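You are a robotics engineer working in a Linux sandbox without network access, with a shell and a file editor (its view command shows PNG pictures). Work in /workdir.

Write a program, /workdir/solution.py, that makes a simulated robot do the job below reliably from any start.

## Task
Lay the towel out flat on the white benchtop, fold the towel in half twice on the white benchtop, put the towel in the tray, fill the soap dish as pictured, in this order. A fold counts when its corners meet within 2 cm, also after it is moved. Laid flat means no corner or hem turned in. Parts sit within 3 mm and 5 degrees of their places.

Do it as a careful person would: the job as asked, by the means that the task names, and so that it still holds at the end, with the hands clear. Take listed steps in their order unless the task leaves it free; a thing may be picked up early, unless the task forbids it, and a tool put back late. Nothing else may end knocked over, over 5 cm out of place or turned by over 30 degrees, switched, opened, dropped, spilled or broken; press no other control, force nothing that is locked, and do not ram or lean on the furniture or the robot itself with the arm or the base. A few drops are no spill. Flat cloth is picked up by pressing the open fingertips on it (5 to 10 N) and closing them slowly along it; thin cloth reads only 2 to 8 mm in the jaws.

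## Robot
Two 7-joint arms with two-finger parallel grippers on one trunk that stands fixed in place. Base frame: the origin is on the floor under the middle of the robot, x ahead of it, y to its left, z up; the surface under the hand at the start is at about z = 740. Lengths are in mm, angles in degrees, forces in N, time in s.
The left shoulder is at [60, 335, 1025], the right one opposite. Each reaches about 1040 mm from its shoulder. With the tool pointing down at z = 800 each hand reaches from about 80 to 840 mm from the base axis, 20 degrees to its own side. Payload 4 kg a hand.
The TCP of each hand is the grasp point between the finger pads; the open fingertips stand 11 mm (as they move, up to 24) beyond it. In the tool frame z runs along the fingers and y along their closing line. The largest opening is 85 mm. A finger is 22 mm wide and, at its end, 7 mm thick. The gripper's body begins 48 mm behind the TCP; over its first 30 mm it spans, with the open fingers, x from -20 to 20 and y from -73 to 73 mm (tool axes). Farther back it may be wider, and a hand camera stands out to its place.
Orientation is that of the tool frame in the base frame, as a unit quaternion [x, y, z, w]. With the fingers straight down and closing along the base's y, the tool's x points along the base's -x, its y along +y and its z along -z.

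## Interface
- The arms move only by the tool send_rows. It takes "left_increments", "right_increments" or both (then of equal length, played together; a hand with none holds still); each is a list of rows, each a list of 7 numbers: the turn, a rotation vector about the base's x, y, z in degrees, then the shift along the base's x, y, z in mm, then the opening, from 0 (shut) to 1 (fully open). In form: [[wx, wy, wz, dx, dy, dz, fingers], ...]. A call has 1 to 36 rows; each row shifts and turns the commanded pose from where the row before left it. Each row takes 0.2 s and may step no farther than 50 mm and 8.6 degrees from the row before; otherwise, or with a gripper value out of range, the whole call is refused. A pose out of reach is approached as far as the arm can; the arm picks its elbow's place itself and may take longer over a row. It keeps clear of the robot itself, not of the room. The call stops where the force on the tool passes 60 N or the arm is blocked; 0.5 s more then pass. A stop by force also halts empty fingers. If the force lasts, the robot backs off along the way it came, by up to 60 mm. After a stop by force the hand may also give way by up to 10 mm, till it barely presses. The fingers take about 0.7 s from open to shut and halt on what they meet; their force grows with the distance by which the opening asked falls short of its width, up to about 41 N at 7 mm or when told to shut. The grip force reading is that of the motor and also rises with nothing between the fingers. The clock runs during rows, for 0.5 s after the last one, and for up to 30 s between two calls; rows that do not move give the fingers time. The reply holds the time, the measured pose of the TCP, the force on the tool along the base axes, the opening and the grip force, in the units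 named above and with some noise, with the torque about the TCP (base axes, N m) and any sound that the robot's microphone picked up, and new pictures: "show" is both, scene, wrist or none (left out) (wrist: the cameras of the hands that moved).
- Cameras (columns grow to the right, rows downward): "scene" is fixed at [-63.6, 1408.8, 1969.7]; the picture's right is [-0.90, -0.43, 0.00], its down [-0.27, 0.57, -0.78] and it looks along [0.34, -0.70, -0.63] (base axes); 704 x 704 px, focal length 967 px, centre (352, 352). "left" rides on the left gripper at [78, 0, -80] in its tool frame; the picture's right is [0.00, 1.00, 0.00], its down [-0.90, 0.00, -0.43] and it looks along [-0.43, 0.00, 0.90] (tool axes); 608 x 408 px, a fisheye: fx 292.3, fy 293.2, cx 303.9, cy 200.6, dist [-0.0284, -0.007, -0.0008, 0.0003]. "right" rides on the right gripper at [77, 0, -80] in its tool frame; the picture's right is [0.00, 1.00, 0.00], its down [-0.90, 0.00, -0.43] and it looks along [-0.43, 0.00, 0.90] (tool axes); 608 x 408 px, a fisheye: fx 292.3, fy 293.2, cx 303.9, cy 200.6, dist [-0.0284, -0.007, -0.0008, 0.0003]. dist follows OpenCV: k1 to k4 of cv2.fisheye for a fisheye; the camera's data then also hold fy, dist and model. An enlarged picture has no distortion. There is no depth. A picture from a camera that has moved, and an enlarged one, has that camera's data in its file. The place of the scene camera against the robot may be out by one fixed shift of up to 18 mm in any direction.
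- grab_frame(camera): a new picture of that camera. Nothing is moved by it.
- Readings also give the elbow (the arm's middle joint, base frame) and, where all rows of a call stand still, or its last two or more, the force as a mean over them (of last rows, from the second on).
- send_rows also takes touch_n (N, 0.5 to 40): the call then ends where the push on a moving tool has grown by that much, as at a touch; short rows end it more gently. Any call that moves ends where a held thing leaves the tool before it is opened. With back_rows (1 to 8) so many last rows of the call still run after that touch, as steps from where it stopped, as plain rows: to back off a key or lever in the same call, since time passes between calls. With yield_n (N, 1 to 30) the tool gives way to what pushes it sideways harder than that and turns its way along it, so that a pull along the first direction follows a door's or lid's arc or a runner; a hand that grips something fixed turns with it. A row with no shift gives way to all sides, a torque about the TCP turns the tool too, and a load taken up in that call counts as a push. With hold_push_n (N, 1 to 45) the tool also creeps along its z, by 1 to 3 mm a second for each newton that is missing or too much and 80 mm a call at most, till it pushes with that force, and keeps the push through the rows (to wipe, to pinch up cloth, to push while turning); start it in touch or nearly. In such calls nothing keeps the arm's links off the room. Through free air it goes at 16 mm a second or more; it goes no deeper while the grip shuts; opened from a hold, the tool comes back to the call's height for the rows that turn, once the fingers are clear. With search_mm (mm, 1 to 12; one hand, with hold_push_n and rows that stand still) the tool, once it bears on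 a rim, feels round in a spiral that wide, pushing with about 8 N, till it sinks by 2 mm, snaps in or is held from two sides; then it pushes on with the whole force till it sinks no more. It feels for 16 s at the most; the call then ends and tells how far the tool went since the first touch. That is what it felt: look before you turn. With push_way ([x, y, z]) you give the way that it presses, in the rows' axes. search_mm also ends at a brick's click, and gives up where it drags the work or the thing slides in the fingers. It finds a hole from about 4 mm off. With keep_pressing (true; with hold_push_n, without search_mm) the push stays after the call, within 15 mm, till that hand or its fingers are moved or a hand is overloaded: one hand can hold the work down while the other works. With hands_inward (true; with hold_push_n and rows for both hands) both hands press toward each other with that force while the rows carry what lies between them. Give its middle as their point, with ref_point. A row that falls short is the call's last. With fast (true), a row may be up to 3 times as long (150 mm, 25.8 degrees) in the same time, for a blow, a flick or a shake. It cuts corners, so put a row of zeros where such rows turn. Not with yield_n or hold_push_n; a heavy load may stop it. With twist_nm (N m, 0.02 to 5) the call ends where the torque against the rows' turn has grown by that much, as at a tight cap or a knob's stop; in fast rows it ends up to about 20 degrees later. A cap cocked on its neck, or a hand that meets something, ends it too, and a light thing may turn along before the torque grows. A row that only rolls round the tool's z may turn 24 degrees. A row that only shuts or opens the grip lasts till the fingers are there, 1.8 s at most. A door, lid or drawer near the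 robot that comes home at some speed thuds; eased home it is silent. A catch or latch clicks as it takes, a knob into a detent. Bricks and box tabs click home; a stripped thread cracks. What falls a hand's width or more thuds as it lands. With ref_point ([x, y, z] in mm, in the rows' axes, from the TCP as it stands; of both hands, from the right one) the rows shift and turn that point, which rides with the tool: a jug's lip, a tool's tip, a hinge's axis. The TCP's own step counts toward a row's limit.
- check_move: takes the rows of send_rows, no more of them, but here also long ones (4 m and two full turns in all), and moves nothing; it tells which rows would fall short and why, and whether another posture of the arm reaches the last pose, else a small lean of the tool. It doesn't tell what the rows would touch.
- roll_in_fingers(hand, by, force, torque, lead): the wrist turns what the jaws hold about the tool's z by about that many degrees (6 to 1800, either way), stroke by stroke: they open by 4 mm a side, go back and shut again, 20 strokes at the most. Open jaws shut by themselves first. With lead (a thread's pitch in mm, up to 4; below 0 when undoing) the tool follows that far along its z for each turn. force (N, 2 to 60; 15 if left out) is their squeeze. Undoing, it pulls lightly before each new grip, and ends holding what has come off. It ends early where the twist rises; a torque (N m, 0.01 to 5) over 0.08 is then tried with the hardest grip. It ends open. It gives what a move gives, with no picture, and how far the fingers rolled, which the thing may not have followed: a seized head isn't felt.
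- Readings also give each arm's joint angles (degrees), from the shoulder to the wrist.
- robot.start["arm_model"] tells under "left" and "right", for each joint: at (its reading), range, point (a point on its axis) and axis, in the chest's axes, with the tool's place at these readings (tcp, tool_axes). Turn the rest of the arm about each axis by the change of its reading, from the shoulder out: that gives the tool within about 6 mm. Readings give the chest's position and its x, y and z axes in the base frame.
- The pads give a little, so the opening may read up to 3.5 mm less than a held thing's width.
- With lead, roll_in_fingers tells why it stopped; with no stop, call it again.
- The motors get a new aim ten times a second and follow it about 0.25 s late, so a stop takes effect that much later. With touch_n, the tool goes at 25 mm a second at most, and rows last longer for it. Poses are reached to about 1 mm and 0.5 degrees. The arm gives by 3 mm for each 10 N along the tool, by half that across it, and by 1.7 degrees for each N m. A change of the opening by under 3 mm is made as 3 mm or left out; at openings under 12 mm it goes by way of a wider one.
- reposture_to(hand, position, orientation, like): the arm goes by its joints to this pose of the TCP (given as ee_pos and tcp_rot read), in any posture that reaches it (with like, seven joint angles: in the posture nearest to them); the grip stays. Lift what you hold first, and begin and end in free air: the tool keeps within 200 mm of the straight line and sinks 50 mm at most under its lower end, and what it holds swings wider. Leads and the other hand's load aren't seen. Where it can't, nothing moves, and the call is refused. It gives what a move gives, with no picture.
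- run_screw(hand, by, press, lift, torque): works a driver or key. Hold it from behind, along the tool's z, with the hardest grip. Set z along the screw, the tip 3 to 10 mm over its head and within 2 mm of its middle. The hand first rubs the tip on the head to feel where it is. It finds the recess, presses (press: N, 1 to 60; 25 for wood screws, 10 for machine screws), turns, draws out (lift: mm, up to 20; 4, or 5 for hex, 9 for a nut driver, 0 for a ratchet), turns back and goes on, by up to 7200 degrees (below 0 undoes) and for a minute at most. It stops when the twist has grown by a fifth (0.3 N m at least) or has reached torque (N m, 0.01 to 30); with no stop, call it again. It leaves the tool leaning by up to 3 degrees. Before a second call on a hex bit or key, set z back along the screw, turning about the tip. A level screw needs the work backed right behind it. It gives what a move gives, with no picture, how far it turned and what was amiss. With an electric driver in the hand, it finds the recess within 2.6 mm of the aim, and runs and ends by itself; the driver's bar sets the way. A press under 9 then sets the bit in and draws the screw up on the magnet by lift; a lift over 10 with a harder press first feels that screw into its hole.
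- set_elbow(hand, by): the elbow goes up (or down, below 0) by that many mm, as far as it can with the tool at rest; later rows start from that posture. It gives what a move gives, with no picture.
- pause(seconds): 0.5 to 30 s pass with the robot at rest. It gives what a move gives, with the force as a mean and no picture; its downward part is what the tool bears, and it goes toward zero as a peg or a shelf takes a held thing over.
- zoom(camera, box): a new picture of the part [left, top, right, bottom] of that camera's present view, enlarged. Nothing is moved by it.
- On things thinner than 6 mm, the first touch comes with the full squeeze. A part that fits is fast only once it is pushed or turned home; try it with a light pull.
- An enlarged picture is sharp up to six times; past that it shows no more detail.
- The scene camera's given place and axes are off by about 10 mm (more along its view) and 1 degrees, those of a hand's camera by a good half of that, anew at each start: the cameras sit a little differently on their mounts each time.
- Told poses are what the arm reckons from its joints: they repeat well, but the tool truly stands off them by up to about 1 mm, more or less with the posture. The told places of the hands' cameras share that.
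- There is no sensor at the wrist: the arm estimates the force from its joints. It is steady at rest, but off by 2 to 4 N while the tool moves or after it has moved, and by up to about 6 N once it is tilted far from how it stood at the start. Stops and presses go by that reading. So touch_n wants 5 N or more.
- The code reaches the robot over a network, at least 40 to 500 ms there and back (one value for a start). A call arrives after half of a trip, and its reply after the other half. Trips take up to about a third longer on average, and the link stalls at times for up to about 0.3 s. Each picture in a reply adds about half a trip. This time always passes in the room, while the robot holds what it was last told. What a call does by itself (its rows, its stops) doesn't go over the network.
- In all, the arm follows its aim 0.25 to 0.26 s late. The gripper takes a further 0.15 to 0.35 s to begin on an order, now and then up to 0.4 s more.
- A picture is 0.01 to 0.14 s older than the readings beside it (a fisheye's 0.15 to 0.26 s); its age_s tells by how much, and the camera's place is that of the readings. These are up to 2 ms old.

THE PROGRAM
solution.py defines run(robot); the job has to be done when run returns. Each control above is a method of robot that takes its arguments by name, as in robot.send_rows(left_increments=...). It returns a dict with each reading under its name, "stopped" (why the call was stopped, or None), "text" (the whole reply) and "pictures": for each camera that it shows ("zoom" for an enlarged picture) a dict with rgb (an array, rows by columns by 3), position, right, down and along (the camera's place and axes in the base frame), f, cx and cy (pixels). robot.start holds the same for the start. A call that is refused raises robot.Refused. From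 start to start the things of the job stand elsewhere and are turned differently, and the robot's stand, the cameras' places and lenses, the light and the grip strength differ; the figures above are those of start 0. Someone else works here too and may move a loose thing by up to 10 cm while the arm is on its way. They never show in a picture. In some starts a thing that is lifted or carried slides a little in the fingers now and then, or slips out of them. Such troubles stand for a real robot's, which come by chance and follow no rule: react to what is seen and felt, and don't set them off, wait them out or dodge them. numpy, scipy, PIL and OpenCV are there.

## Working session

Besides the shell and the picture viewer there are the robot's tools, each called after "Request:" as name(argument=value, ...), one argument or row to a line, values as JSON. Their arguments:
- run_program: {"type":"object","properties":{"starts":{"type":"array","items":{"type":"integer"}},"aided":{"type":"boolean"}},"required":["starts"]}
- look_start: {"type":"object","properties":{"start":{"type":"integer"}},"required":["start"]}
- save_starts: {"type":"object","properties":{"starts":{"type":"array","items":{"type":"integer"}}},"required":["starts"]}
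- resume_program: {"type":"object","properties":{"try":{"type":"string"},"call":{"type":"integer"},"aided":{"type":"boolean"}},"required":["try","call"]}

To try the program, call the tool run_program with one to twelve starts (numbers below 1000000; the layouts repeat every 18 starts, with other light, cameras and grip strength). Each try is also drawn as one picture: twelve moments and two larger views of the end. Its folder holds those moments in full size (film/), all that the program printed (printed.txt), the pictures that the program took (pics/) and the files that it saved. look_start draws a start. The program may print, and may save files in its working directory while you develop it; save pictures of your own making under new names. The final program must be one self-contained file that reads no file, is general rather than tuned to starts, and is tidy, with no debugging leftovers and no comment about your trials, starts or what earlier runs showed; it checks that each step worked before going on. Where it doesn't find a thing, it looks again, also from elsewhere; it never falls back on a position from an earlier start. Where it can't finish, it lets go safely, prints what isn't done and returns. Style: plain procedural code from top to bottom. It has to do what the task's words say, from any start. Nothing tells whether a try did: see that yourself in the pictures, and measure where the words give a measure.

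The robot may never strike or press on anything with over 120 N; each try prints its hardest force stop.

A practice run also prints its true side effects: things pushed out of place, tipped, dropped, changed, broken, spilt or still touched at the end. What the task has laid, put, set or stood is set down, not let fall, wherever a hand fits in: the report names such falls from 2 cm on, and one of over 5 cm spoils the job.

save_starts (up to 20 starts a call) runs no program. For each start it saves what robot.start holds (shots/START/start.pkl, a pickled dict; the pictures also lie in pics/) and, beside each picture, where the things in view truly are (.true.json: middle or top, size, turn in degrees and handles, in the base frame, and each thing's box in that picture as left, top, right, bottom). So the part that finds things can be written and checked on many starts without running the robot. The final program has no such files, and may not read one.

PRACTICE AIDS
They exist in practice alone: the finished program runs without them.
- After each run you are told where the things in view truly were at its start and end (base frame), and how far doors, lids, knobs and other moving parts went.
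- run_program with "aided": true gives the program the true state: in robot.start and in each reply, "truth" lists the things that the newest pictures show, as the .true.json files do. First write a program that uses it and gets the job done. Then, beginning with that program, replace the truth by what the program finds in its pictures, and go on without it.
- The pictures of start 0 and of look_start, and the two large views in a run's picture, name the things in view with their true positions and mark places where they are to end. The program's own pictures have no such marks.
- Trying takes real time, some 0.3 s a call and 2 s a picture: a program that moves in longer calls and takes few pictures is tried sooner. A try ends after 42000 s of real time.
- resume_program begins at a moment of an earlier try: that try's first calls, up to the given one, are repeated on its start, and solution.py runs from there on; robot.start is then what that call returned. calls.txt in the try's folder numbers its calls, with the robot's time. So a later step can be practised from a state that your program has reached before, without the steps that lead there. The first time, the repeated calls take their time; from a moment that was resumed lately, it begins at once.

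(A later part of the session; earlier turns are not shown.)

```bash
cd /workdir; cat src/d_towel.py src/e_run.py; cat dev/x1.py dev/dbg.py dev/build.sh
```

```text
# ---------------------------------------------------------------- the towel

PINCH = dict(outer=6.0, width=36.0, inset=14.0, press=7.0)


def work_middle():
    return vec(S['edge'] + 170, S['left end'] - 255)


def see_towel(place=None):
    """The towel's outline, its tips and its bounding rectangle."""
    clear_view()
    place = work_middle() if place is None else place
    low, high = vec(S['edge'] - 40, place[1] - 440), vec(S['edge'] + 520, place[1] + 520)
    for height in (320, 450):
        whole, near = (plan_view(picture, low, high, 4, 1.0) for picture in look_down(place, height))
        view = np.where(np.isnan(near), whole, near)
        outline = biggest_outline(cloth_mask(cv2.GaussianBlur(view, (0, 0), 1.0)), low, 1.0)
        if outline is not None and cv2.contourArea(outline) > 8000:
            creases = np.hypot(*(slope[..., 2] for slope in slopes(view, 1.2)))
            S['towel'], S['view'] = outline, (view, low)
            return dict(fit_rectangle(outline), outline=outline, corners=find_corners(outline, creases, low))
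    raise GiveUp('the towel is not to be seen')


def holds_cloth(hand):
    return S['asked'][hand] == 0 and width_of(hand) > 0.9


def check_holds(hands):
    for hand in hands:
        if not holds_cloth(hand):
            raise Mishap(f'the {hand} hand does not hold the towel')


def pinch(spots, height=14.0):
    """Press open fingertips on the cloth and close them. A spot is (place, yaw, opening, slide while closing)."""
    other = {hand: next((spots[h][0] for h in spots if h != hand), None) for hand in spots}
    travel({hand: (vec(*place, height), yaw, lean_at(hand, place, other[hand]), width, True)
            for hand, (place, yaw, width, _) in spots.items()}, clear=90)
    for hand in spots:
        for _ in range(3):
            shift([hand], vec(0, 0, -4 - tip_of(hand)[2]), step=5, touch_n=6)
            if tip_of(hand)[2] < 22:
                break
    move({hand: [(pose(hand)[0] + vec(*spots[hand][3], 0), None, 0)] for hand in spots},
         rows=7, rest=2, hold_push_n=PINCH['press'])
    check_holds(spots)


def corner_spot(hand, corner, way, later_turn=0.0, deeper=0.0):
    """How to pinch a corner with the fingers closing along the hem that runs the given way."""
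    hem = max(corner['legs'], key=lambda leg: leg @ way)
    inward = across(hem) * np.sign(across(hem) @ corner['inward'])
    width = PINCH['width'] + deeper
    place = corner['point'] + hem * (PINCH['outer'] + width / 2) + inward * (PINCH['inset'] + deeper / 2)
    return place, yaw_to_close(hand, place, hem, later_turn), width, hem * (width / 2 - 3)


def carry(stations, step=45.0, **options):
    """Take held cloth through stations, each a dict of hand: (tip, yaw)."""
    paths = {hand: [] for hand in stations[0]}
    for station in stations:
        for hand, (tip, yaw) in station.items():
            other = next((station[h][0] for h in station if h != hand), None)
            paths[hand].append((*hand_pose(hand, tip, yaw, lean_at(hand, tip, other)), None))
    stopped = move(paths, step, **options)
    check_holds(paths)
    return stopped


def release(hands, outward=0):
    """Open and rise. With outward, the hands part as they open, which smooths out what they had gathered."""
    slide = PINCH['width'] / 2 * outward
    move({hand: [(pose(hand)[0] + [0, SIDE[hand] * slide, 0], None, PINCH['width'] + 4)] for hand in hands},
         rows=5, rest=1)
    shift(hands, vec(0, 0, 50), step=20)


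def clear_view():
    """The left hand goes out of the way, unless it holds the towel."""
    if not holds_cloth('left') and length(tip_of('left') - parked('left')[0]) > 50:
        travel({'left': parked('left')})


def draw_flat(holds, way, hang, drag, floor=0.0, last=7.0):
    """Lower hanging cloth while drawing it along way, in the curve that keeps it taut as it lands.

    A hold is a hand's last place and its yaw; drag is how far the cloth's end is to slide.
    """
    def station(back, height):
        return {hand: (vec(*(place - way * back), floor + height), yaw) for hand, (place, yaw) in holds.items()}

    curve = []
    for share in (0.03, 0.1, 0.2, 0.35, 0.5, 0.7):
        pull, hanging = 0.8 * share * hang, (1 - share) * hang
        ahead = share * hang + pull * np.arcsinh(hanging / pull)
        height = np.hypot(hanging, pull) - pull
        curve.append(station(hang - ahead + drag * height / hang, max(height, last + 8)))
    top = max(hang + 30, tip_of(next(iter(holds)))[2] - floor)
    carry([station(hang + drag + 15, top), station(hang + drag + 15, hang + 30)], 35)
    carry([station(hang + drag, hang + 5), *curve, station(0, last)], 30, rest=0)


def farthest_tip(towel, place):
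    return max(towel['corners'], key=lambda corner: length(corner['point'] - place) + 25 * corner['sure'])


def draw_out(corner, misses):
    """Hang the towel from the left hand and draw it out, so that its lowest corner lies bare. The hand holds on."""
    travel({'right': parked('right')})
    sideways = across(corner['point'] - SHOULDER['left'][:2])
    hem = max(corner['legs'], key=lambda leg: abs(leg @ sideways))
    pinch({'left': corner_spot('left', corner, hem, deeper=min(8 * misses, 24))}, 65)
    start, yaw, middle = tip_of('left'), yaw_of('left'), work_middle()
    carry([{'left': (start + [0, 0, 60], yaw)}, {'left': (vec(*(start[:2] + middle) / 2, 260), yaw)},
           {'left': (vec(*middle, 500), 150)}])
    draw_flat({'left': (vec(middle[0], S['left end'] + 130), 150)}, vec(0, 1), DIAGONAL - 30, 85, last=42)


def lay_by_two(hang, way, widest, top):
    """Hang the towel from both hands, pull it taut between them, and draw it out along way."""
    left, right = tip_of('left')[:2], tip_of('right')[:2]
    start, bearing = (left + right) / 2, heading(left - right)
    turn = wrap(90 - bearing)
    yaws = {hand: yaw_of(hand) for hand in HANDS}
    slack = min(length(left - right), widest - 40) - 15

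    def holds(middle, share, apart):
        return {hand: (middle + SIDE[hand] * apart / 2 * along(bearing + turn * share), yaws[hand] + turn * share)
                for hand in HANDS}

    def station(middle, height, share):
        return {hand: (vec(*place, height), yaw) for hand, (place, yaw) in holds(middle, share, slack).items()}

    carry([station(start, 60, 0), station((start + work_middle()) / 2, top / 2, 0)]
          + [station(work_middle(), top, share) for share in np.linspace(0, 1, 2 + int(abs(turn) / 30))])
    taut = shift(['right'], vec(0, slack - widest, 0), step=5, touch_n=6)
    span = length(tip_of('left') - tip_of('right')) - (10 if taut else 0)
    end = work_middle() + way * (hang / 2 - 2)
    draw_flat(holds(end, 1, span), way, hang, 100 if way[0] > 0 else 35)
    return span


def spread(corners, places):
    """Pinch these ends of a long hem (the left hand may hold its end already) and lay the towel out from it."""
    hem = unit(places['left'] - places['right'])
    turn = wrap(90 - heading(hem))
    surest = max(corners.values(), key=lambda corner: corner['sure'])
    way = vec(np.sign(across(hem) @ surest['inward']), 0)
    top = SHORT + 40 if len(corners) == 2 and min(c['sure'] for c in corners.values()) > 0.3 else 440
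    pinch({hand: corner_spot(hand, corner, -SIDE[hand] * hem, turn) for hand, corner in corners.items()}, 25)
    lay_by_two(SHORT - PINCH['inset'], way, LONG - 45, top)
    release(HANDS, 1)


def untangle(towel, misses):
    """Find a corner, then the one opposite, then one next to them, and lay the towel out by a long hem."""
    tips = [corner for corner in towel['corners'] if within_grasp(corner)] or towel['corners']
    near = [corner for corner in tips if corner['point'][1] > work_middle()[1] - 90] or tips
    tail = max(near, key=lambda corner: corner['sure'] + 0.001 * corner['point'][1])
    for _ in range(3):
        if holds_cloth('left'):
            release(['left'])
        draw_out(tail, misses)
        held = tip_of('left')[:2]
        tail = farthest_tip(see_towel(), held)
        if length(tail['point'] - held) > 385:
            break
    pinch({'right': corner_spot('right', tail, unit(held - tail['point']))}, 25)
    lay_by_two(240, vec(-1, 0), DIAGONAL - 30, 380)
    held, other = tip_of('left')[:2], tip_of('right')[:2]
    release(['right'])
    towel = see_towel()
    tips = [corner for corner in towel['corners'] if corner['sure'] > 0.25 and corner['point'][0] > held[0] + 110]
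    apex = max(tips, key=lambda corner: corner['sure'] + 0.3 * (corner['point'][1] < work_middle()[1]), default=None)
    if apex and length(apex['point'] - held) > length(apex['point'] - other):
        spread({'right': apex}, {'left': held, 'right': apex['point']})
        return
    release(['left'])
    if apex:
        tail = min(towel['corners'], key=lambda corner: length(corner['point'] - other + (0, 30)))
        spread({'left': apex, 'right': tail}, {'left': apex['point'], 'right': tail['point']})


def four_corners(towel):
    """The tips nearest to the corners of the bounding rectangle, in turn round it, starting along a long side."""
    u, v = towel['way'] * towel['size'][1] / 2, across(towel['way']) * towel['size'][0] / 2
    return [min(towel['corners'], key=lambda corner: length(corner['point'] - towel['middle'] - place))
            for place in (u + v, v - u, -u - v, u - v)]


def is_flat(towel):
    corners = four_corners(towel)
    sides = [length(a['point'] - b['point']) for a, b in zip(corners, corners[1:] + corners[:1])]
    return (cv2.contourArea(towel['outline']) > 0.935 * SHORT * LONG and all(c['square'] for c in corners)
            and all(0.92 * full < side < full + 8 for side, full in zip(sides, (LONG, SHORT) * 2)))


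def within_grasp(corner):
    """Whether a corner lies on the bare bench, clear of the tray."""
    point = corner['point']
    return (S['edge'] + 2 < point[0] < S['edge'] + 370
            and cv2.pointPolygonTest(tray_outline(), tuple(map(float, point)), True) < -12)


def best_hem(towel):
    """The two bare corners that most surely end a long hem, by hand, or None. A far hem is better."""
    corners = [corner for corner in towel['corners'] if within_grasp(corner)]
    hems = []
    for a in corners:
        for b in corners:
            hem = a['point'] - b['point']
            straight = min(max(leg @ unit(hem) * sign for leg in c['legs']) for c, sign in ((a, -1), (b, 1)))
            if hem[1] > 0 and straight > 0.93 and LONG - 45 < length(hem) < LONG + 6:
                far = a['inward'][0] + b['inward'][0] < 0
                hems.append((min(a['sure'], b['sure']) * (2 if far else 1), {'left': a, 'right': b}))
    merit, hem = max(hems, key=lambda hem: hem[0], default=(0, None))
    return hem if merit > 0.2 else None


def put_towel_down():
    """After a mishap: whichever hands still hold the towel lay it on the bench and let go."""
    holding = [hand for hand in HANDS if holds_cloth(hand)]
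    empty = [hand for hand in HANDS if hand not in holding]
    if empty:
        grip(empty, 50, rows=2)
        travel({hand: parked(hand) for hand in empty})
    if holding:
        middle = np.mean([tip_of(hand) for hand in holding], axis=0)
        aside = work_middle() - middle[:2]
        shift(holding, vec(*aside, max(0, 60 - middle[2])) if middle[2] > 30 else vec(0, 0, 0), step=30, touch_n=25)
        shift(holding, vec(0, 0, min(0, 30 - min(tip_of(hand)[2] for hand in holding))), step=30, touch_n=25)
        release(holding)


def lay_flat():
    """Look, take hold of the best corners and lay the towel out, until it lies flat."""
    misses = 0
    for _ in range(ROUNDS):
        try:
            towel = see_towel()
            if is_flat(towel):
                return towel
            hem = best_hem(towel)
            if hem:
                spread(hem, {hand: corner['point'] for hand, corner in hem.items()})
            else:
                untangle(towel, misses)
            misses = 0
        except Mishap:
            misses += 1
            put_towel_down()
    raise GiveUp('the towel does not lie flat')


FOLD = dict(width=36.0, inset=17.0, carry=44.0, back=22.0)


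def fold_lengthwise(towel):
    """Pinch both ends of the long middle line, so that the halves hang together, and lay them down."""
    a, b, c, d = (corner['point'] for corner in four_corners(towel))
    ends = sorted(((a + d) / 2, (b + c) / 2), key=lambda end: -end[1])
    way = unit(ends[0] - ends[1])
    places = {}
    for hand, end in zip(HANDS, ends):
        inside = cv2.pointPolygonTest(towel['outline'], tuple(map(float, end)), True)
        places[hand] = end + SIDE[hand] * way * (inside - FOLD['inset'])
    reach = length(places['left'] - places['right']) / 2
    turn = 90 - heading(way)
    yaws = {hand: yaw_to_close(hand, places[hand], across(way), turn) for hand in HANDS}
    pinch({hand: (places[hand], yaws[hand], FOLD['width'], vec(0, 0)) for hand in HANDS})
    carry([{hand: (vec(*places[hand], SHORT / 2 + 30), yaws[hand]) for hand in HANDS}], 20)
    end = work_middle() - (80, 0)
    draw_flat({hand: (end + (0, SIDE[hand] * reach), yaws[hand] + turn) for hand in HANDS},
              vec(-1, 0), SHORT / 2 - 12, 40)
    release(HANDS)


def fold_across(towel):
    """Pinch the middle of the strip, so that its halves hang together, and lay them down."""
    way = towel['way'] * np.sign(towel['way'][1])
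    turn = 90 - heading(way)
    yaw = yaw_to_close('left', towel['middle'], way, turn)
    travel({'right': parked('right')})
    pinch({'left': (towel['middle'], yaw, FOLD['width'], vec(0, 0))})
    carry([{'left': (vec(*towel['middle'], LONG / 2 + 30), yaw)}], 20)
    draw_flat({'left': (work_middle() + (0, 100), yaw + turn)}, vec(0, 1), LONG / 2 - 12, 40)
    release(['left'])


def put_in_tray(towel):
    """Lift the folded towel by its last crease and lay it along the tray."""
    way = towel['way'] * np.sign(towel['way'][1])
    place = towel['middle'] + way * (towel['size'][1] / 2 - FOLD['back'])
    middle, bearing = S['tray']
    draw = -along(bearing)
    turn = wrap(heading(draw) - heading(way))
    yaw = yaw_to_close('left', place, way, turn)
    travel({'right': parked('right')})
    pinch({'left': (place, yaw, FOLD['carry'], vec(0, 0))}, 30)
    hang = LONG / 2 - 30
    carry([{'left': (vec(*(place - way * 120), 150), yaw)}, {'left': (vec(*(place - way * 120), hang + 70), yaw)}], 20)
    draw_flat({'left': (middle + draw * 80, yaw + turn)}, draw, hang, 0, 6)
    release(['left'])


# ---------------------------------------------------------------- the job

ROUNDS = 8


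def get_ready(robot):
    S.update(robot=robot, reply=robot.start, asked={hand: 85.0 for hand in HANDS}, mount=np.zeros(6),
             edge=1000.0, parts={}, fitted=[], held=None)
    take_posture('left', parked('left'))
    take_posture('right', (vec(450, -200, 400), 180, vec(-13, 0), 85, False))
    picture = survey()
    find_parts()
    calibrate()
    survey()
    S['left end'] = float(tray_outline()[:, 1].min())
    find_parts()
    S['dish home'] = S['parts']['dish']
for n in ['fold_lengthwise', 'fold_across', 'put_in_tray', 'sits_in_dish']: spy(n, 2)
ROUNDS = 5
def run(robot):
    k = layout(robot); S['id'] = 's%d' % k
    FOLD.update(width=(36., 46., 28.)[k % 3])
    try:
        get_ready(Spy(robot)); log('ready', S['edge'], S['right end'], S['left end'], S['parts'])
        make_room(); log('room', S['parts'])
        t = lay_flat(); print('FLAT', VIEWS[0])
        S['snap'] = 1; fold_lengthwise(t)
        fold_across(see_towel())
        put_in_tray(see_towel())
        see_towel(S['tray'][0] - (0, 200))
    except Exception as e:
        log(traceback.format_exc()); print(repr(e))
    try:
        S['snap'] = 0; put_towel_down()
        put_dish_back()
        fill_dish(); print('FILLED')
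    except Exception as e:
        log(traceback.format_exc()); print(repr(e))


# ======== dev harness
import pickle, traceback, functools
LOG = open('log.txt', 'w')
NM = {'soap': 'round soap', 'grid': 'drain grid', 'loofah': 'loofah pad', 'dish': 'soap dish', 'lid': 'dish lid'}
def fmt(v):
    if isinstance(v, dict): return '{' + ' '.join('%s:%s' % (k, fmt(x)) for k, x in v.items() if k not in ('rgb', 'outline', 'corners', 'legs', 'flaws')) + '}' if 'rgb' not in v else 'pic'
    if isinstance(v, np.ndarray) and v.size > 12: return 'arr'
    if isinstance(v, (list, tuple, np.ndarray)): return '(' + ','.join(fmt(x) for x in v) + ')'
    if isinstance(v, (float, np.floating)): return '%.2f' % v if abs(v) < 3 else '%.1f' % v if abs(v) < 100 else '%.0f' % v
    if isinstance(v, Rotation): return 'R'
    return str(v)
def log(*a):
    LOG.write('%6.1f #%d ' % (S.get('reply', {}).get('clock', 0), CALLS[0]) + ' '.join(x if isinstance(x, str) else fmt(x) for x in a) + '\n'); LOG.flush()
TRUTH = {}; CALLS = [0]; VIEWS = [0]
class Spy:
    def __init__(self, robot): self.r = robot; self.start = robot.start; self.Refused = robot.Refused; self.see(robot.start)
    def see(self, r):
        for t in r.get('truth', []) or []: TRUTH[t['name']] = t
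    def __getattr__(self, n):
        f = getattr(self.r, n)
        def g(**k):
            r = f(**k); self.see(r)
            if n != 'grab_frame': CALLS[0] += 1
            if r.get('stopped') and 'touch_n' not in k: log('STOP', r['stopped'])
            return r
        return g
def hands():
    r = S['reply']
    return ' '.join('%s%s w%.1f F%s' % (h[0].upper(), fmt(tip_of(h)), width_of(h), fmt([int(x) for x in r[h + '_ft_force']])) for h in HANDS)
def spy(name, show_args=True, show_hands=False):
    f = globals()[name]
    def g(*a, **k):
        if show_args == 2: log('>', name, a)
        try: r = f(*a, **k)
        except Exception as e:
            if not getattr(e, 'seen', 0): log('!!', name, repr(e), hands(), S['reply']['left_joint angles'], S['reply']['right_joint angles']); e.seen = 1
            raise
        if show_args != 2: log(name, a if show_args else '', '->', r, hands() if show_hands else '')
        return r
    globals()[name] = g
def towel_hook():
    f = globals()['see_towel']
    def g(*a, **k):
        t = f(*a, **k); view, low = S['view']; T = TRUTH.get('towel', {})
        G = np.nan_to_num(view); im = np.exp(np.stack([G[..., 2] - G[..., 1], G[..., 2], G[..., 2] + G[..., 0]], -1)) - 10
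        im = im.clip(0, 255).astype(np.uint8)[::-1, ::-1].copy(); H, W = im.shape[:2]
        px = lambda p: (int(W - 1 - (p[1] - low[1])), int(H - 1 - (p[0] - low[0])))
        for i, c in enumerate(T.get('own_corners', [])): cv2.circle(im, px(c), 4, (255, 0, 0), 1); cv2.putText(im, 'c%d' % i + (' z%d' % (c[2] - 740) if c[2] > 745 else ''), (px(c)[0] + 6, px(c)[1] + 22), 0, .55, (255, 0, 0), 2)
        for c in t['corners']: cv2.putText(im, '%.2f' % c['sure'], (px(c['point'])[0] + 6, px(c['point'])[1] - 6), 0, .6, (0, 110, 0), 2)
        cv2.putText(im, '%s v%d t%d %s gap%.0f' % (S.get('id', ''), VIEWS[0], S['reply']['clock'], fmt(t['size']), t['gap']), (150, 25), 0, .8, (0, 0, 255), 2)
        cv2.imwrite('v%02d.jpg' % VIEWS[0], im[30:, 130:-100] if 0 else im[:, 130:-100])
        pickle.dump(dict(view=view.astype(np.float16), low=low, truth=T, left=tip_of('left'), holds=holds_cloth('left'), edge=S['edge'], tray=S['tray']), open('v%02d.pkl' % VIEWS[0], 'wb'))
        log('VIEW', VIEWS[0], 'size', t['size'], 'gap', t['gap'], 'true', T.get('own_corners'), T.get('lies_open'), [(c['point'], c['sure']) for c in t['corners'] if c['sure'] > .1]); VIEWS[0] += 1
        return t
    globals()['see_towel'] = g
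towel_hook()
for n in ['pinch', 'lay_by_two', 'is_flat']: spy(n, True, True)
for n in ['measure', 'fit_mount']: spy(n, n == 'measure')
for n in ['move_part', 'insert_part', 'spread', 'untangle', 'draw_out', 'put_towel_down', 'release']: spy(n, 2)
for n in ['pick_part', 'offset_in_hand']: spy(n, True, True)
spy('carry', False, True)
def layout(robot):
    p = np.array(robot.start['left_ee_pos'][:2])
    T = {t['name']: t for t in robot.start.get('truth', [])}
    if 'towel' not in T: return -1
    return {573:0, 638:1, 572:2, 570:3, 469:4, 444:5, 628:6, 538:7, 627:8, 532:9, 585:10, 555:11, 452:12, 513:13, 500:14, 554:15, 355:16, 511:17}.get(int(T['towel']['centre'][0]), -1)
SNAP = [0]
def snap(tag, half=85):
    sc = S['robot'].start['pictures']['scene']; hs = [h for h in HANDS if S['asked'][h] < 60] or ['left']
    p = np.mean([tip_of(h) for h in hs], 0); p[2] = BENCH + p[2] / 2 + 20
    r = np.array([sc['right'], sc['down'], sc['along']]) @ (p - sc['position']); c = np.clip(352 + sc['f'] * r[:2] / r[2], half, 704 - half)
    im = S['robot'].zoom(camera='scene', box=[int(c[0] - half), int(c[1] - half), int(c[0] + half), int(c[1] + half)])['pictures']['zoom']['rgb']
    im = cv2.resize(im[..., ::-1], (500, 500), interpolation=cv2.INTER_AREA); cv2.putText(im, '%s %d %s' % (S.get('id'), SNAP[0], tag), (5, 25), 0, .9, (0, 0, 255), 2)
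    cv2.imwrite('s%02d.jpg' % SNAP[0], im); T = TRUTH.get('towel', {}); log('SNAP', SNAP[0], tag, T.get('own_corners'), T.get('lies_open')); SNAP[0] += 1
def snap_after(name):
    f = globals()[name]
    def g(*a, **k):
        r = f(*a, **k)
        if S.get('snap'): snap(name)
        return r
    globals()[name] = g
for n in ['pinch', 'carry', 'release']: snap_after(n)
cat src/a_vision.py src/b_motion.py src/c_parts.py src/d_towel.py src/e_run.py ${1:+dev/dbg.py dev/$1.py} > solution.py
python -m pyflakes solution.py 2>/dev/null || python -c "import ast;ast.parse(open('solution.py').read())"
```

```bash
cd /workdir; ls runs/011_start7 runs/011_start7/pics | head -150; sed -n '/fold_lengthwise/,$p' runs/011_start7/log.txt | cut -c1-400
```

```text
runs/011_start7:
calls.txt
film
film.png
log.txt
pics
printed.txt
s00.jpg
s01.jpg
s02.jpg
s03.jpg
s04.jpg
s05.jpg
s06.jpg
s07.jpg
s08.jpg
s09.jpg
s10.jpg
s11.jpg
s12.jpg
s13.jpg
s14.jpg
solution.py
v00.jpg
v00.pkl
v01.jpg
v01.pkl
v02.jpg
v02.pkl
v03.jpg
v03.pkl
v04.jpg
v04.pkl
v05.jpg
v05.pkl
v06.jpg
v06.pkl

runs/011_start7/pics:
000_left.json
000_left.png
000_right.json
000_right.png
000_scene.json
000_scene.png
006_right.json
006_right.png
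008_right.json
008_right.png
010_zoom.json
010_zoom.png
012_right.json
012_right.png
013_zoom.json
013_zoom.png
016_right.json
016_right.png
017_zoom.json
017_zoom.png
019_right.json
019_right.png
020_zoom.json
020_zoom.png
023_right.json
023_right.png
024_zoom.json
024_zoom.png
026_right.json
026_right.png
027_zoom.json
027_zoom.png
030_right.json
030_right.png
032_right.json
032_right.png
033_zoom.json
033_zoom.png
036_right.json
036_right.png
037_zoom.json
037_zoom.png
048_right.json
048_right.png
049_zoom.json
049_zoom.png
062_right.json
062_right.png
063_zoom.json
063_zoom.png
074_right.json
074_right.png
075_zoom.json
075_zoom.png
078_right.json
078_right.png
079_zoom.json
079_zoom.png
091_right.json
091_right.png
092_zoom.json
092_zoom.png
107_right.json
107_right.png
108_zoom.json
108_zoom.png
126_right.json
126_right.png
127_zoom.json
127_zoom.png
133_zoom.json
133_zoom.png
136_zoom.json
136_zoom.png
138_zoom.json
138_zoom.png
140_zoom.json
140_zoom.png
143_zoom.json
143_zoom.png
147_right.json
147_right.png
148_zoom.json
148_zoom.png
154_zoom.json
154_zoom.png
156_zoom.json
156_zoom.png
158_zoom.json
158_zoom.png
161_zoom.json
161_zoom.png
164_zoom.json
164_zoom.png
167_right.json
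167_right.png
168_zoom.json
168_zoom.png
174_zoom.json
174_zoom.png
176_zoom.json
176_zoom.png
179_zoom.json
179_zoom.png
181_zoom.json
181_zoom.png
184_zoom.json
184_zoom.png
188_right.json
188_right.png
189_zoom.json
 210.8 #84 > fold_lengthwise ({middle:(567,-2.89) way:(0.05,-1.00) size:(304,402) gap:13.9})
 223.9 #88 pinch ({left:((556,180),94.1,46.0,(0.00,0.00)) right:((581,-180),274,46.0,(0.00,0.00))}) -> None L(558,179,2.54) w4.1 F(2,0,6) R(584,-180,2.54) w4.1 F(0,2,7)
 223.9 #89 SNAP 0 pinch ((689,200,743),(712,-197,743),(457,-207,750),(426,188,743)) 0.93
 226.8 #90 carry  -> False L(555,180,176) w4.1 F(1,0,-2) R(580,-182,174) w4.1 F(0,2,-3)
 226.8 #91 SNAP 1 carry ((573,194,783),(590,-199,783),(563,-198,783),(567,193,783)) 0.11
 228.7 #92 carry  -> False L(657,182,170) w4.1 F(3,0,1) R(657,-179,169) w4.1 F(0,2,-1)
 228.7 #93 SNAP 2 carry ((688,196,781),(678,-198,781),(649,-192,777),(683,194,778)) 0.14
 232.0 #94 carry  -> False L(464,182,8.8) w4.1 F(4,-2,4) R(464,-179,8.9) w4.1 F(3,2,0)
 232.0 #95 SNAP 3 carry ((597,197,747),(593,-199,747),(589,-196,743),(589,201,744)) 0.50
 232.0 #95 > release ((left,right))
 237.5 #98 SNAP 4 release ((602,194,747),(603,-193,747),(598,-191,743),(594,199,744)) 0.51
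 245.1 #101 VIEW 4 size (155,403) gap 9.1 true ((602,194,747),(603,-193,747),(598,-191,743),(594,199,744)) 0.51 (((456,-199),0.85),((605,-197),0.78),((600,199),0.81),((451,202),0.83))
 245.1 #101 > fold_across ({middle:(530,2.23) way:(0.01,-1.00) size:(155,403) gap:9.1})
 259.9 #105 pinch ({left:((530,2.23),181,46.0,(0.00,0.00))}) -> None L(532,1.40,5.4) w8.4 F(3,0,6) R(330,-581,340) w84.8 F(0,3,-1)
 259.9 #106 SNAP 5 pinch ((603,179,747),(599,-184,747),(595,-182,743),(596,183,744)) 0.46
 263.9 #107 carry  -> False L(529,3.00,225) w8.4 F(2,0,-1) R(330,-581,340) w84.8 F(0,3,-1)
 263.9 #108 SNAP 6 carry ((617,21.0,798),(595,-27.0,787),(594,8.0,781),(597,17.0,778)) 0.07
 266.1 #109 carry  -> False L(544,-141,218) w8.4 F(0,-1,-1) R(330,-581,340) w84.8 F(1,2,0)
 266.1 #110 SNAP 7 carry ((637,-97.0,797),(617,-142,781),(613,-110,778),(617,-99.0,778)) 0.08
 270.0 #111 carry  -> False L(546,99.5,12.9) w8.4 F(1,-5,11) R(330,-581,340) w84.8 F(0,2,-1)
 270.0 #112 SNAP 8 carry ((633,-48.0,747),(605,-92.0,752),(605,-87.0,747),(611,-82.0,743)) 0.27
 270.0 #112 > release ((left))
 275.1 #115 SNAP 9 release ((634,-53.0,747),(605,-96.0,751),(605,-91.0,746),(611,-86.0,743)) 0.28
 283.6 #118 VIEW 5 size (177,216) gap 25.6 true ((634,-53.0,747),(605,-96.0,751),(605,-91.0,746),(611,-86.0,743)) 0.28 (((456,-89.8),0.85),((608,-99.1),0.66),((623,119),0.70),((471,115),0.71))
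 283.6 #118 > put_in_tray ({middle:(546,9.6) way:(0.00,1.00) size:(177,216) gap:25.6})
 298.5 #122 pinch ({left:((546,95.6),180,44.0,(0.00,0.00))},30) -> None L(546,94.2,11.2) w8.4 F(1,0,7) R(330,-579,340) w84.8 F(1,2,-3)
 298.5 #123 SNAP 10 pinch ((634,-47.0,747),(606,-80.0,756),(605,-86.0,748),(611,-81.0,743)) 0.26
 302.4 #124 carry  -> False L(546,-24.0,237) w8.1 F(1,0,0) R(331,-579,340) w84.8 F(1,2,-3)
 302.4 #125 SNAP 11 carry ((603,39.0,810),(608,-47.0,810),(605,-16.0,794),(603,7.0,791)) 0.09
 306.6 #126 carry  -> False L(806,409,211) w7.6 F(0,0,0) R(330,-579,340) w84.8 F(0,3,-2)
 306.6 #127 SNAP 12 carry ((772,427,765),(844,457,780),(843,455,761),(832,470,765)) 0.12
 310.1 #128 carry  -> False L(626,377,17.0) w7.3 F(3,0,7) R(330,-580,340) w84.8 F(0,3,-1)
 310.1 #129 SNAP 13 carry ((752,490,753),(785,466,763),(802,457,754),(796,469,749)) 0.27
 310.1 #129 > release ((left))
 315.0 #132 SNAP 14 release ((758,492,753),(791,467,763),(808,458,754),(801,470,749)) 0.28
 325.1 #135 VIEW 6 size (176,230) gap 26.3 true ((758,492,753),(791,467,763),(808,458,754),(801,470,749)) 0.28 (((621,305),0.43),((822,332),0.56),((594,467),0.14))
 325.1 #135 > put_towel_down ()
 336.8 #139 > insert_part (grid)
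 341.0 #141 measure (pic,grid,(684,-418)) -> (684,-422) 
 347.8 #144 pick_part (grid,(434,-330)) -> (135,(0.42,0.86,-25.4)) L(330,580,341) w85.3 F(3,1,0) R(684,-423,6.0) w58.3 F(1,2,-1)
 352.2 #146 measure (pic,dish,(434,-330)) -> (434,-331) 
 352.2 #147 measure (pic,grid,(379,-276),79.5,12) -> (378,-276) 
 352.2 #147 offset_in_hand (grid,(0.42,0.86,-25.4)) -> (-0.54,0.77,-25.4) L(330,580,341) w85.3 F(2,1,0) R(378,-277,85.5) w58.3 F(0,3,0)
 362.0 #153 > sits_in_dish (grid,135)
 363.6 #155 measure (pic,grid,(434,-331),4,12) -> None 
 375.7 #163 Traceback (most recent call last):
  File "solution.py", line 729, in fill_dish
    raise Mishap(f'the {name} is not seen in the dish')
<run_path>.Mishap: the grid is not seen in the dish

During handling of the above exception, another exception occurred:

Traceback (most recent call last):
  File "solution.py", line 1165, in run
    fill_dish(); print('FILLED')
    ~~~~~~~~~^^
  File "solution.py", line 732, in fill_dish
    find_parts()
    ~~~~~~~~~~^^
  File "solution.py", line 497, in find_parts
    raise GiveUp('not found: ' + ', '.join(missing))
<run_path>.GiveUp: not found: lid
```

```bash
cd /workdir; cat start0/pics/000_scene.true.json 2>/dev/null | head -c 5000; ls start0/pics shots | head -40; cat dev/v4.py dev/mont.py dev/sheet.py dev/corn.py
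```

```text
shots:
0
1
10
11
12
13
14
15
16
17
2
3
4
5
6
7
8
9

start0/pics:
000_left.json
000_left.png
000_right.json
000_right.png
000_scene.json
000_scene.png
import pickle, sys, json, glob, re
exec(open('src/a_vision.py').read())
from PIL import Image
np.set_printoptions(precision=1,suppress=True,linewidth=200)
def load(f):
    d=json.load(open(f.replace('.png','.json')))
    d['rgb']=np.array(Image.open(f).convert('RGB')); d['position']=np.array(d['position'])
    r,dn,al=(np.array(d[k]) for k in ('right','down','along'))
    d['tool']=Rotation.from_matrix(np.array([-.9026*dn-.4305*al,r,-.4305*dn+.9026*al]).T)
    return d
def setup(run):
    L=open(run+'/log.txt').read()
    S['mount']=np.array(eval(re.findall(r'fit_mount  -> \((\(.*?\))',L)[-1]))
    pic=load(sorted(f for f in glob.glob(run+'/pics/*right.png'))[1])
    S['white']=vec(0,0); S['white']=np.nanmedian(plan_view(pic,(450,-400),(750,400),0,4.0)[...,:2],axis=(0,1))
    return L
if __name__=='__main__':
  for k in range(12):
    run=f'runs/009_start{k}'; L=setup(run)
    Z=[load(f) for f in sorted(glob.glob(run+'/pics/*zoom.png'))]
    for m in re.finditer(r'measure \(pic,loofah,(\(.*?\)),([\d.]+),12\) -> (\S+)',L):
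        g=vec(*eval(m.group(1))); lift=float(m.group(2))
        for z in Z:
            t=z['position']-z['tool'].apply([77,0,-80])
            if length(t[:2]-g)<6 and abs(t[2]-740-lift-24)<6:
                p,f=spot_part(z,'loofah',g-12,g+12,.7,lift); q,s=fit_rim(z,'loofah',p,lift); print(k,m.group(3),round(f,2),p-t[:2],q-t[:2],round(s,2))
    # towel corners
    z=Z[-1]; w=load(sorted(glob.glob(run+'/pics/*right.png'))[-1]); c=z['position'][:2]; low=c-(300,450); high=c+(300,450)
    a,b=plan_view(w,low,high,4,1.),plan_view(z,low,high,4,1.); view=np.where(np.isnan(b),a,b)
    o=biggest_outline(cloth_mask(cv2.GaussianBlur(view,(0,0),1.)),low,1.)
    if o is not None:
        cr=np.hypot(*(s[...,2] for s in slopes(view,1.2))); print('   ',k,[(c['point'].round(),round(c['sure'],2)) for c in find_corners(o,cr,low) if c['sure']>.01],fit_rectangle(o)['size'])
import sys, cv2, numpy as np
def mont(files, out, cols=3, w=600):
    ims=[]
    for f in files:
        im=cv2.imread(f) if isinstance(f,str) else f
        h=int(im.shape[0]*w/im.shape[1])
        im=cv2.resize(im,(w,h),interpolation=cv2.INTER_AREA)
        if isinstance(f,str): cv2.putText(im,'/'.join(f.split('/')[-3:]).replace('/pics','').replace('.png',''),(5,15),0,.5,(0,0,255),1)
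        ims.append(im)
    rows=[]
    for i in range(0,len(ims),cols):
        r=ims[i:i+cols]; H=max(x.shape[0] for x in r)
        r=[np.pad(x,((0,H-x.shape[0]),(0,0),(0,0))) for x in r]+[np.zeros((H,w,3),np.uint8)]*(cols-len(r))
        rows.append(np.hstack(r))
    cv2.imwrite(out,np.vstack(rows))
if __name__=='__main__':
    mont(sys.argv[4:],sys.argv[1],int(sys.argv[2]),int(sys.argv[3]))
import sys, glob, cv2, numpy as np
run=sys.argv[1]; ks=sys.argv[2].split(','); w=int(sys.argv[3]) if len(sys.argv)>3 else 250; n=int(sys.argv[4]) if len(sys.argv)>4 else 8
rows=[]
for k in ks:
    ims=[cv2.imread(f) for f in sorted(glob.glob(f'runs/{run}_start{k}/v*.jpg'))]
    out=[]
    for i,im in enumerate(ims):
        im=im[90:,50:-20].copy(); im=cv2.resize(im,(w,int(im.shape[0]*w/im.shape[1])),interpolation=cv2.INTER_AREA); cv2.putText(im,f's{k} v{i}',(3,14),0,.5,(0,0,255),2); out.append(im)
    if not out: continue
    while len(out)%n: out.append(np.zeros_like(out[0]))
    for i in range(0,len(out),n): rows.append(np.hstack([cv2.resize(o,out[0].shape[1::-1]) for o in out[i:i+n]]))
cv2.imwrite('view/m.png',np.vstack(rows))
import sys,re,glob,numpy as np
for f in sorted(glob.glob(f'runs/{sys.argv[1]}_start*/log.txt'),key=lambda f:int(re.findall(r'start(\d+)',f)[0])):
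    L=open(f).read().split('\n'); out=[]; stage=None
    for l in L:
        m=re.search(r'> (fold_lengthwise|fold_across|put_in_tray)',l)
        if m: stage=m.group(1); out.append('| '+stage[-6:])
        if stage and ' pinch ' in l: out.append('w'+'/'.join(w for w in re.findall(r' w([\d.]+) ',l) if float(w)<60))
        m=re.search(r'(SNAP \d+ release|VIEW \d+ size (\S+) gap (\S+) true) (\(\(.*?\)\)) ([\d.]+)',l)
        if m and stage and (m.group(2) or stage=='put_in_tray'):
            C=np.array(eval(m.group(4)))[:,:2]; D=np.linalg.norm(C[:,None]-C[None],axis=2)
            if stage=='fold_lengthwise': d=np.sort(D+np.eye(4)*999,axis=1)[:,0]; out.append('%s %s'%(sorted(set(d.round().astype(int).tolist())),m.group(2)))
            elif m.group(2): out.append('max%d %s'%(D.max(),m.group(2)))
            if m.group(2): stage=None
    print(re.findall(r'start(\d+)',f)[0],' '.join(out))
```

```bash
cd /workdir; ls runs/011_start7/pics | tail -32 | grep png; ls shots/0 shots/0/pics; cat shots/0/pics/*scene.true.json | head -c 4000
```

```text
193_right.png
194_zoom.png
196_right.png
197_zoom.png
203_right.png
204_zoom.png
205_right.png
206_zoom.png
215_right.png
216_zoom.png
220_right.png
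221_zoom.png
223_right.png
224_zoom.png
226_right.png
227_zoom.png
shots/0:
pics
start.pkl

shots/0/pics:
000_left.json
000_left.png
000_left.true.json
000_right.json
000_right.png
000_right.true.json
000_scene.json
000_scene.png
000_scene.true.json
{"time_s": 0.0, "things": [{"name": "towel", "centre": [573.0, 41.0, 762.0], "corners": [[672.0, 36.0, 743.0], [598.0, 165.0, 743.0], [469.0, 40.0, 745.0], [546.0, -77.0, 756.0]], "top_z": 807.0, "own_corners": [[672.0, 36.0, 743.0], [551.0, -56.0, 743.0], [566.0, -57.0, 761.0], [598.0, 165.0, 743.0]], "lies_open": 0.28, "box": [297, 306, 404, 378]}, {"name": "white benchtop", "top": [750.0, 60.0, 740.0], "size": [1040.0, 740.0], "yaw": -90.0}, {"name": "wash tray", "top": [683.0, 357.0, 746.0], "size": [213.0, 263.0], "yaw": -68.0}, {"name": "soap dish", "centre": [700.0, -226.0, 765.0], "size": [70.0, 70.0, 50.0], "yaw": -168.0, "tilt": 0, "foot_top_z": [740.0, 790.0], "box": [338, 233, 369, 268]}, {"name": "drain grid", "centre": [556.0, -166.0, 746.0], "size": [58.0, 58.0, 12.0], "yaw": -150.0, "tilt": 0, "foot_top_z": [740.0, 752.0], "box": [388, 279, 415, 299]}, {"name": "loofah pad", "centre": [593.0, -311.0, 745.0], "size": [55.0, 55.0, 10.0], "yaw": -32.0, "tilt": 0, "foot_top_z": [740.0, 750.0], "box": [400, 243, 424, 260]}, {"name": "round soap", "centre": [602.0, -409.0, 748.0], "size": [48.0, 48.0, 16.0], "yaw": -165.0, "tilt": 0, "foot_top_z": [740.0, 756.0], "box": [419, 221, 435, 237]}, {"name": "dish lid", "centre": [429.0, -406.0, 754.0], "size": [70.0, 70.0, 29.0], "yaw": 177.0, "tilt": 0, "foot_top_z": [740.0, 769.0], "box": [479, 239, 510, 258]}, {"name": "turmeric carton", "centre": [500.0, -615.0, 749.0], "size": [54.0, 36.0, 18.0], "yaw": -82.0, "tilt": 0, "foot_top_z": [740.0, 758.0], "box": [486, 189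, 505, 208]}]}
```

View /workdir/start0/pics/000_scene.png

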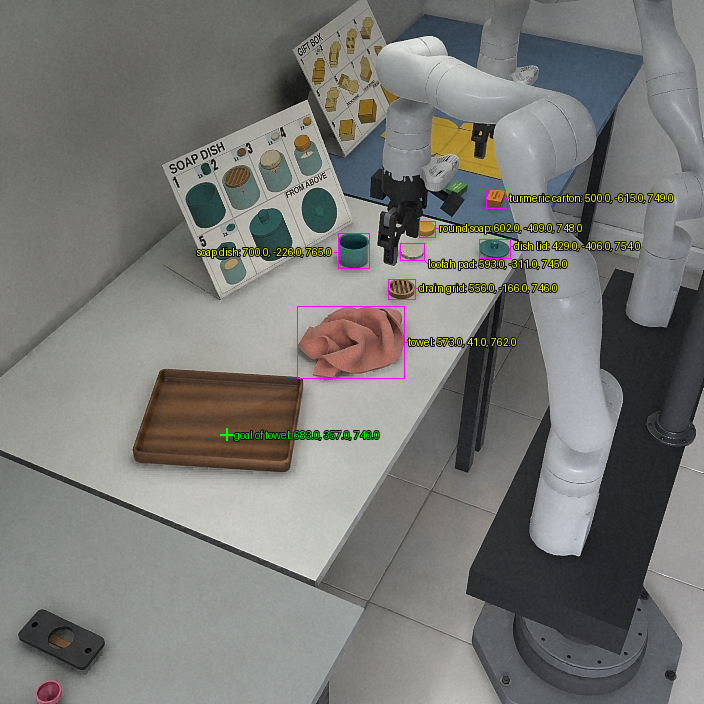

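```bash
cd /workdir; P=runs/011_start7/pics; python dev/mont.py view/m.png 3 420 $P/203_right.png $P/204_zoom.png $P/206_zoom.png $P/215_right.png $P/216_zoom.png $P/221_zoom.png $P/224_zoom.png $P/227_zoom.png $P/194_zoom.png
```

```text
(no output)
```

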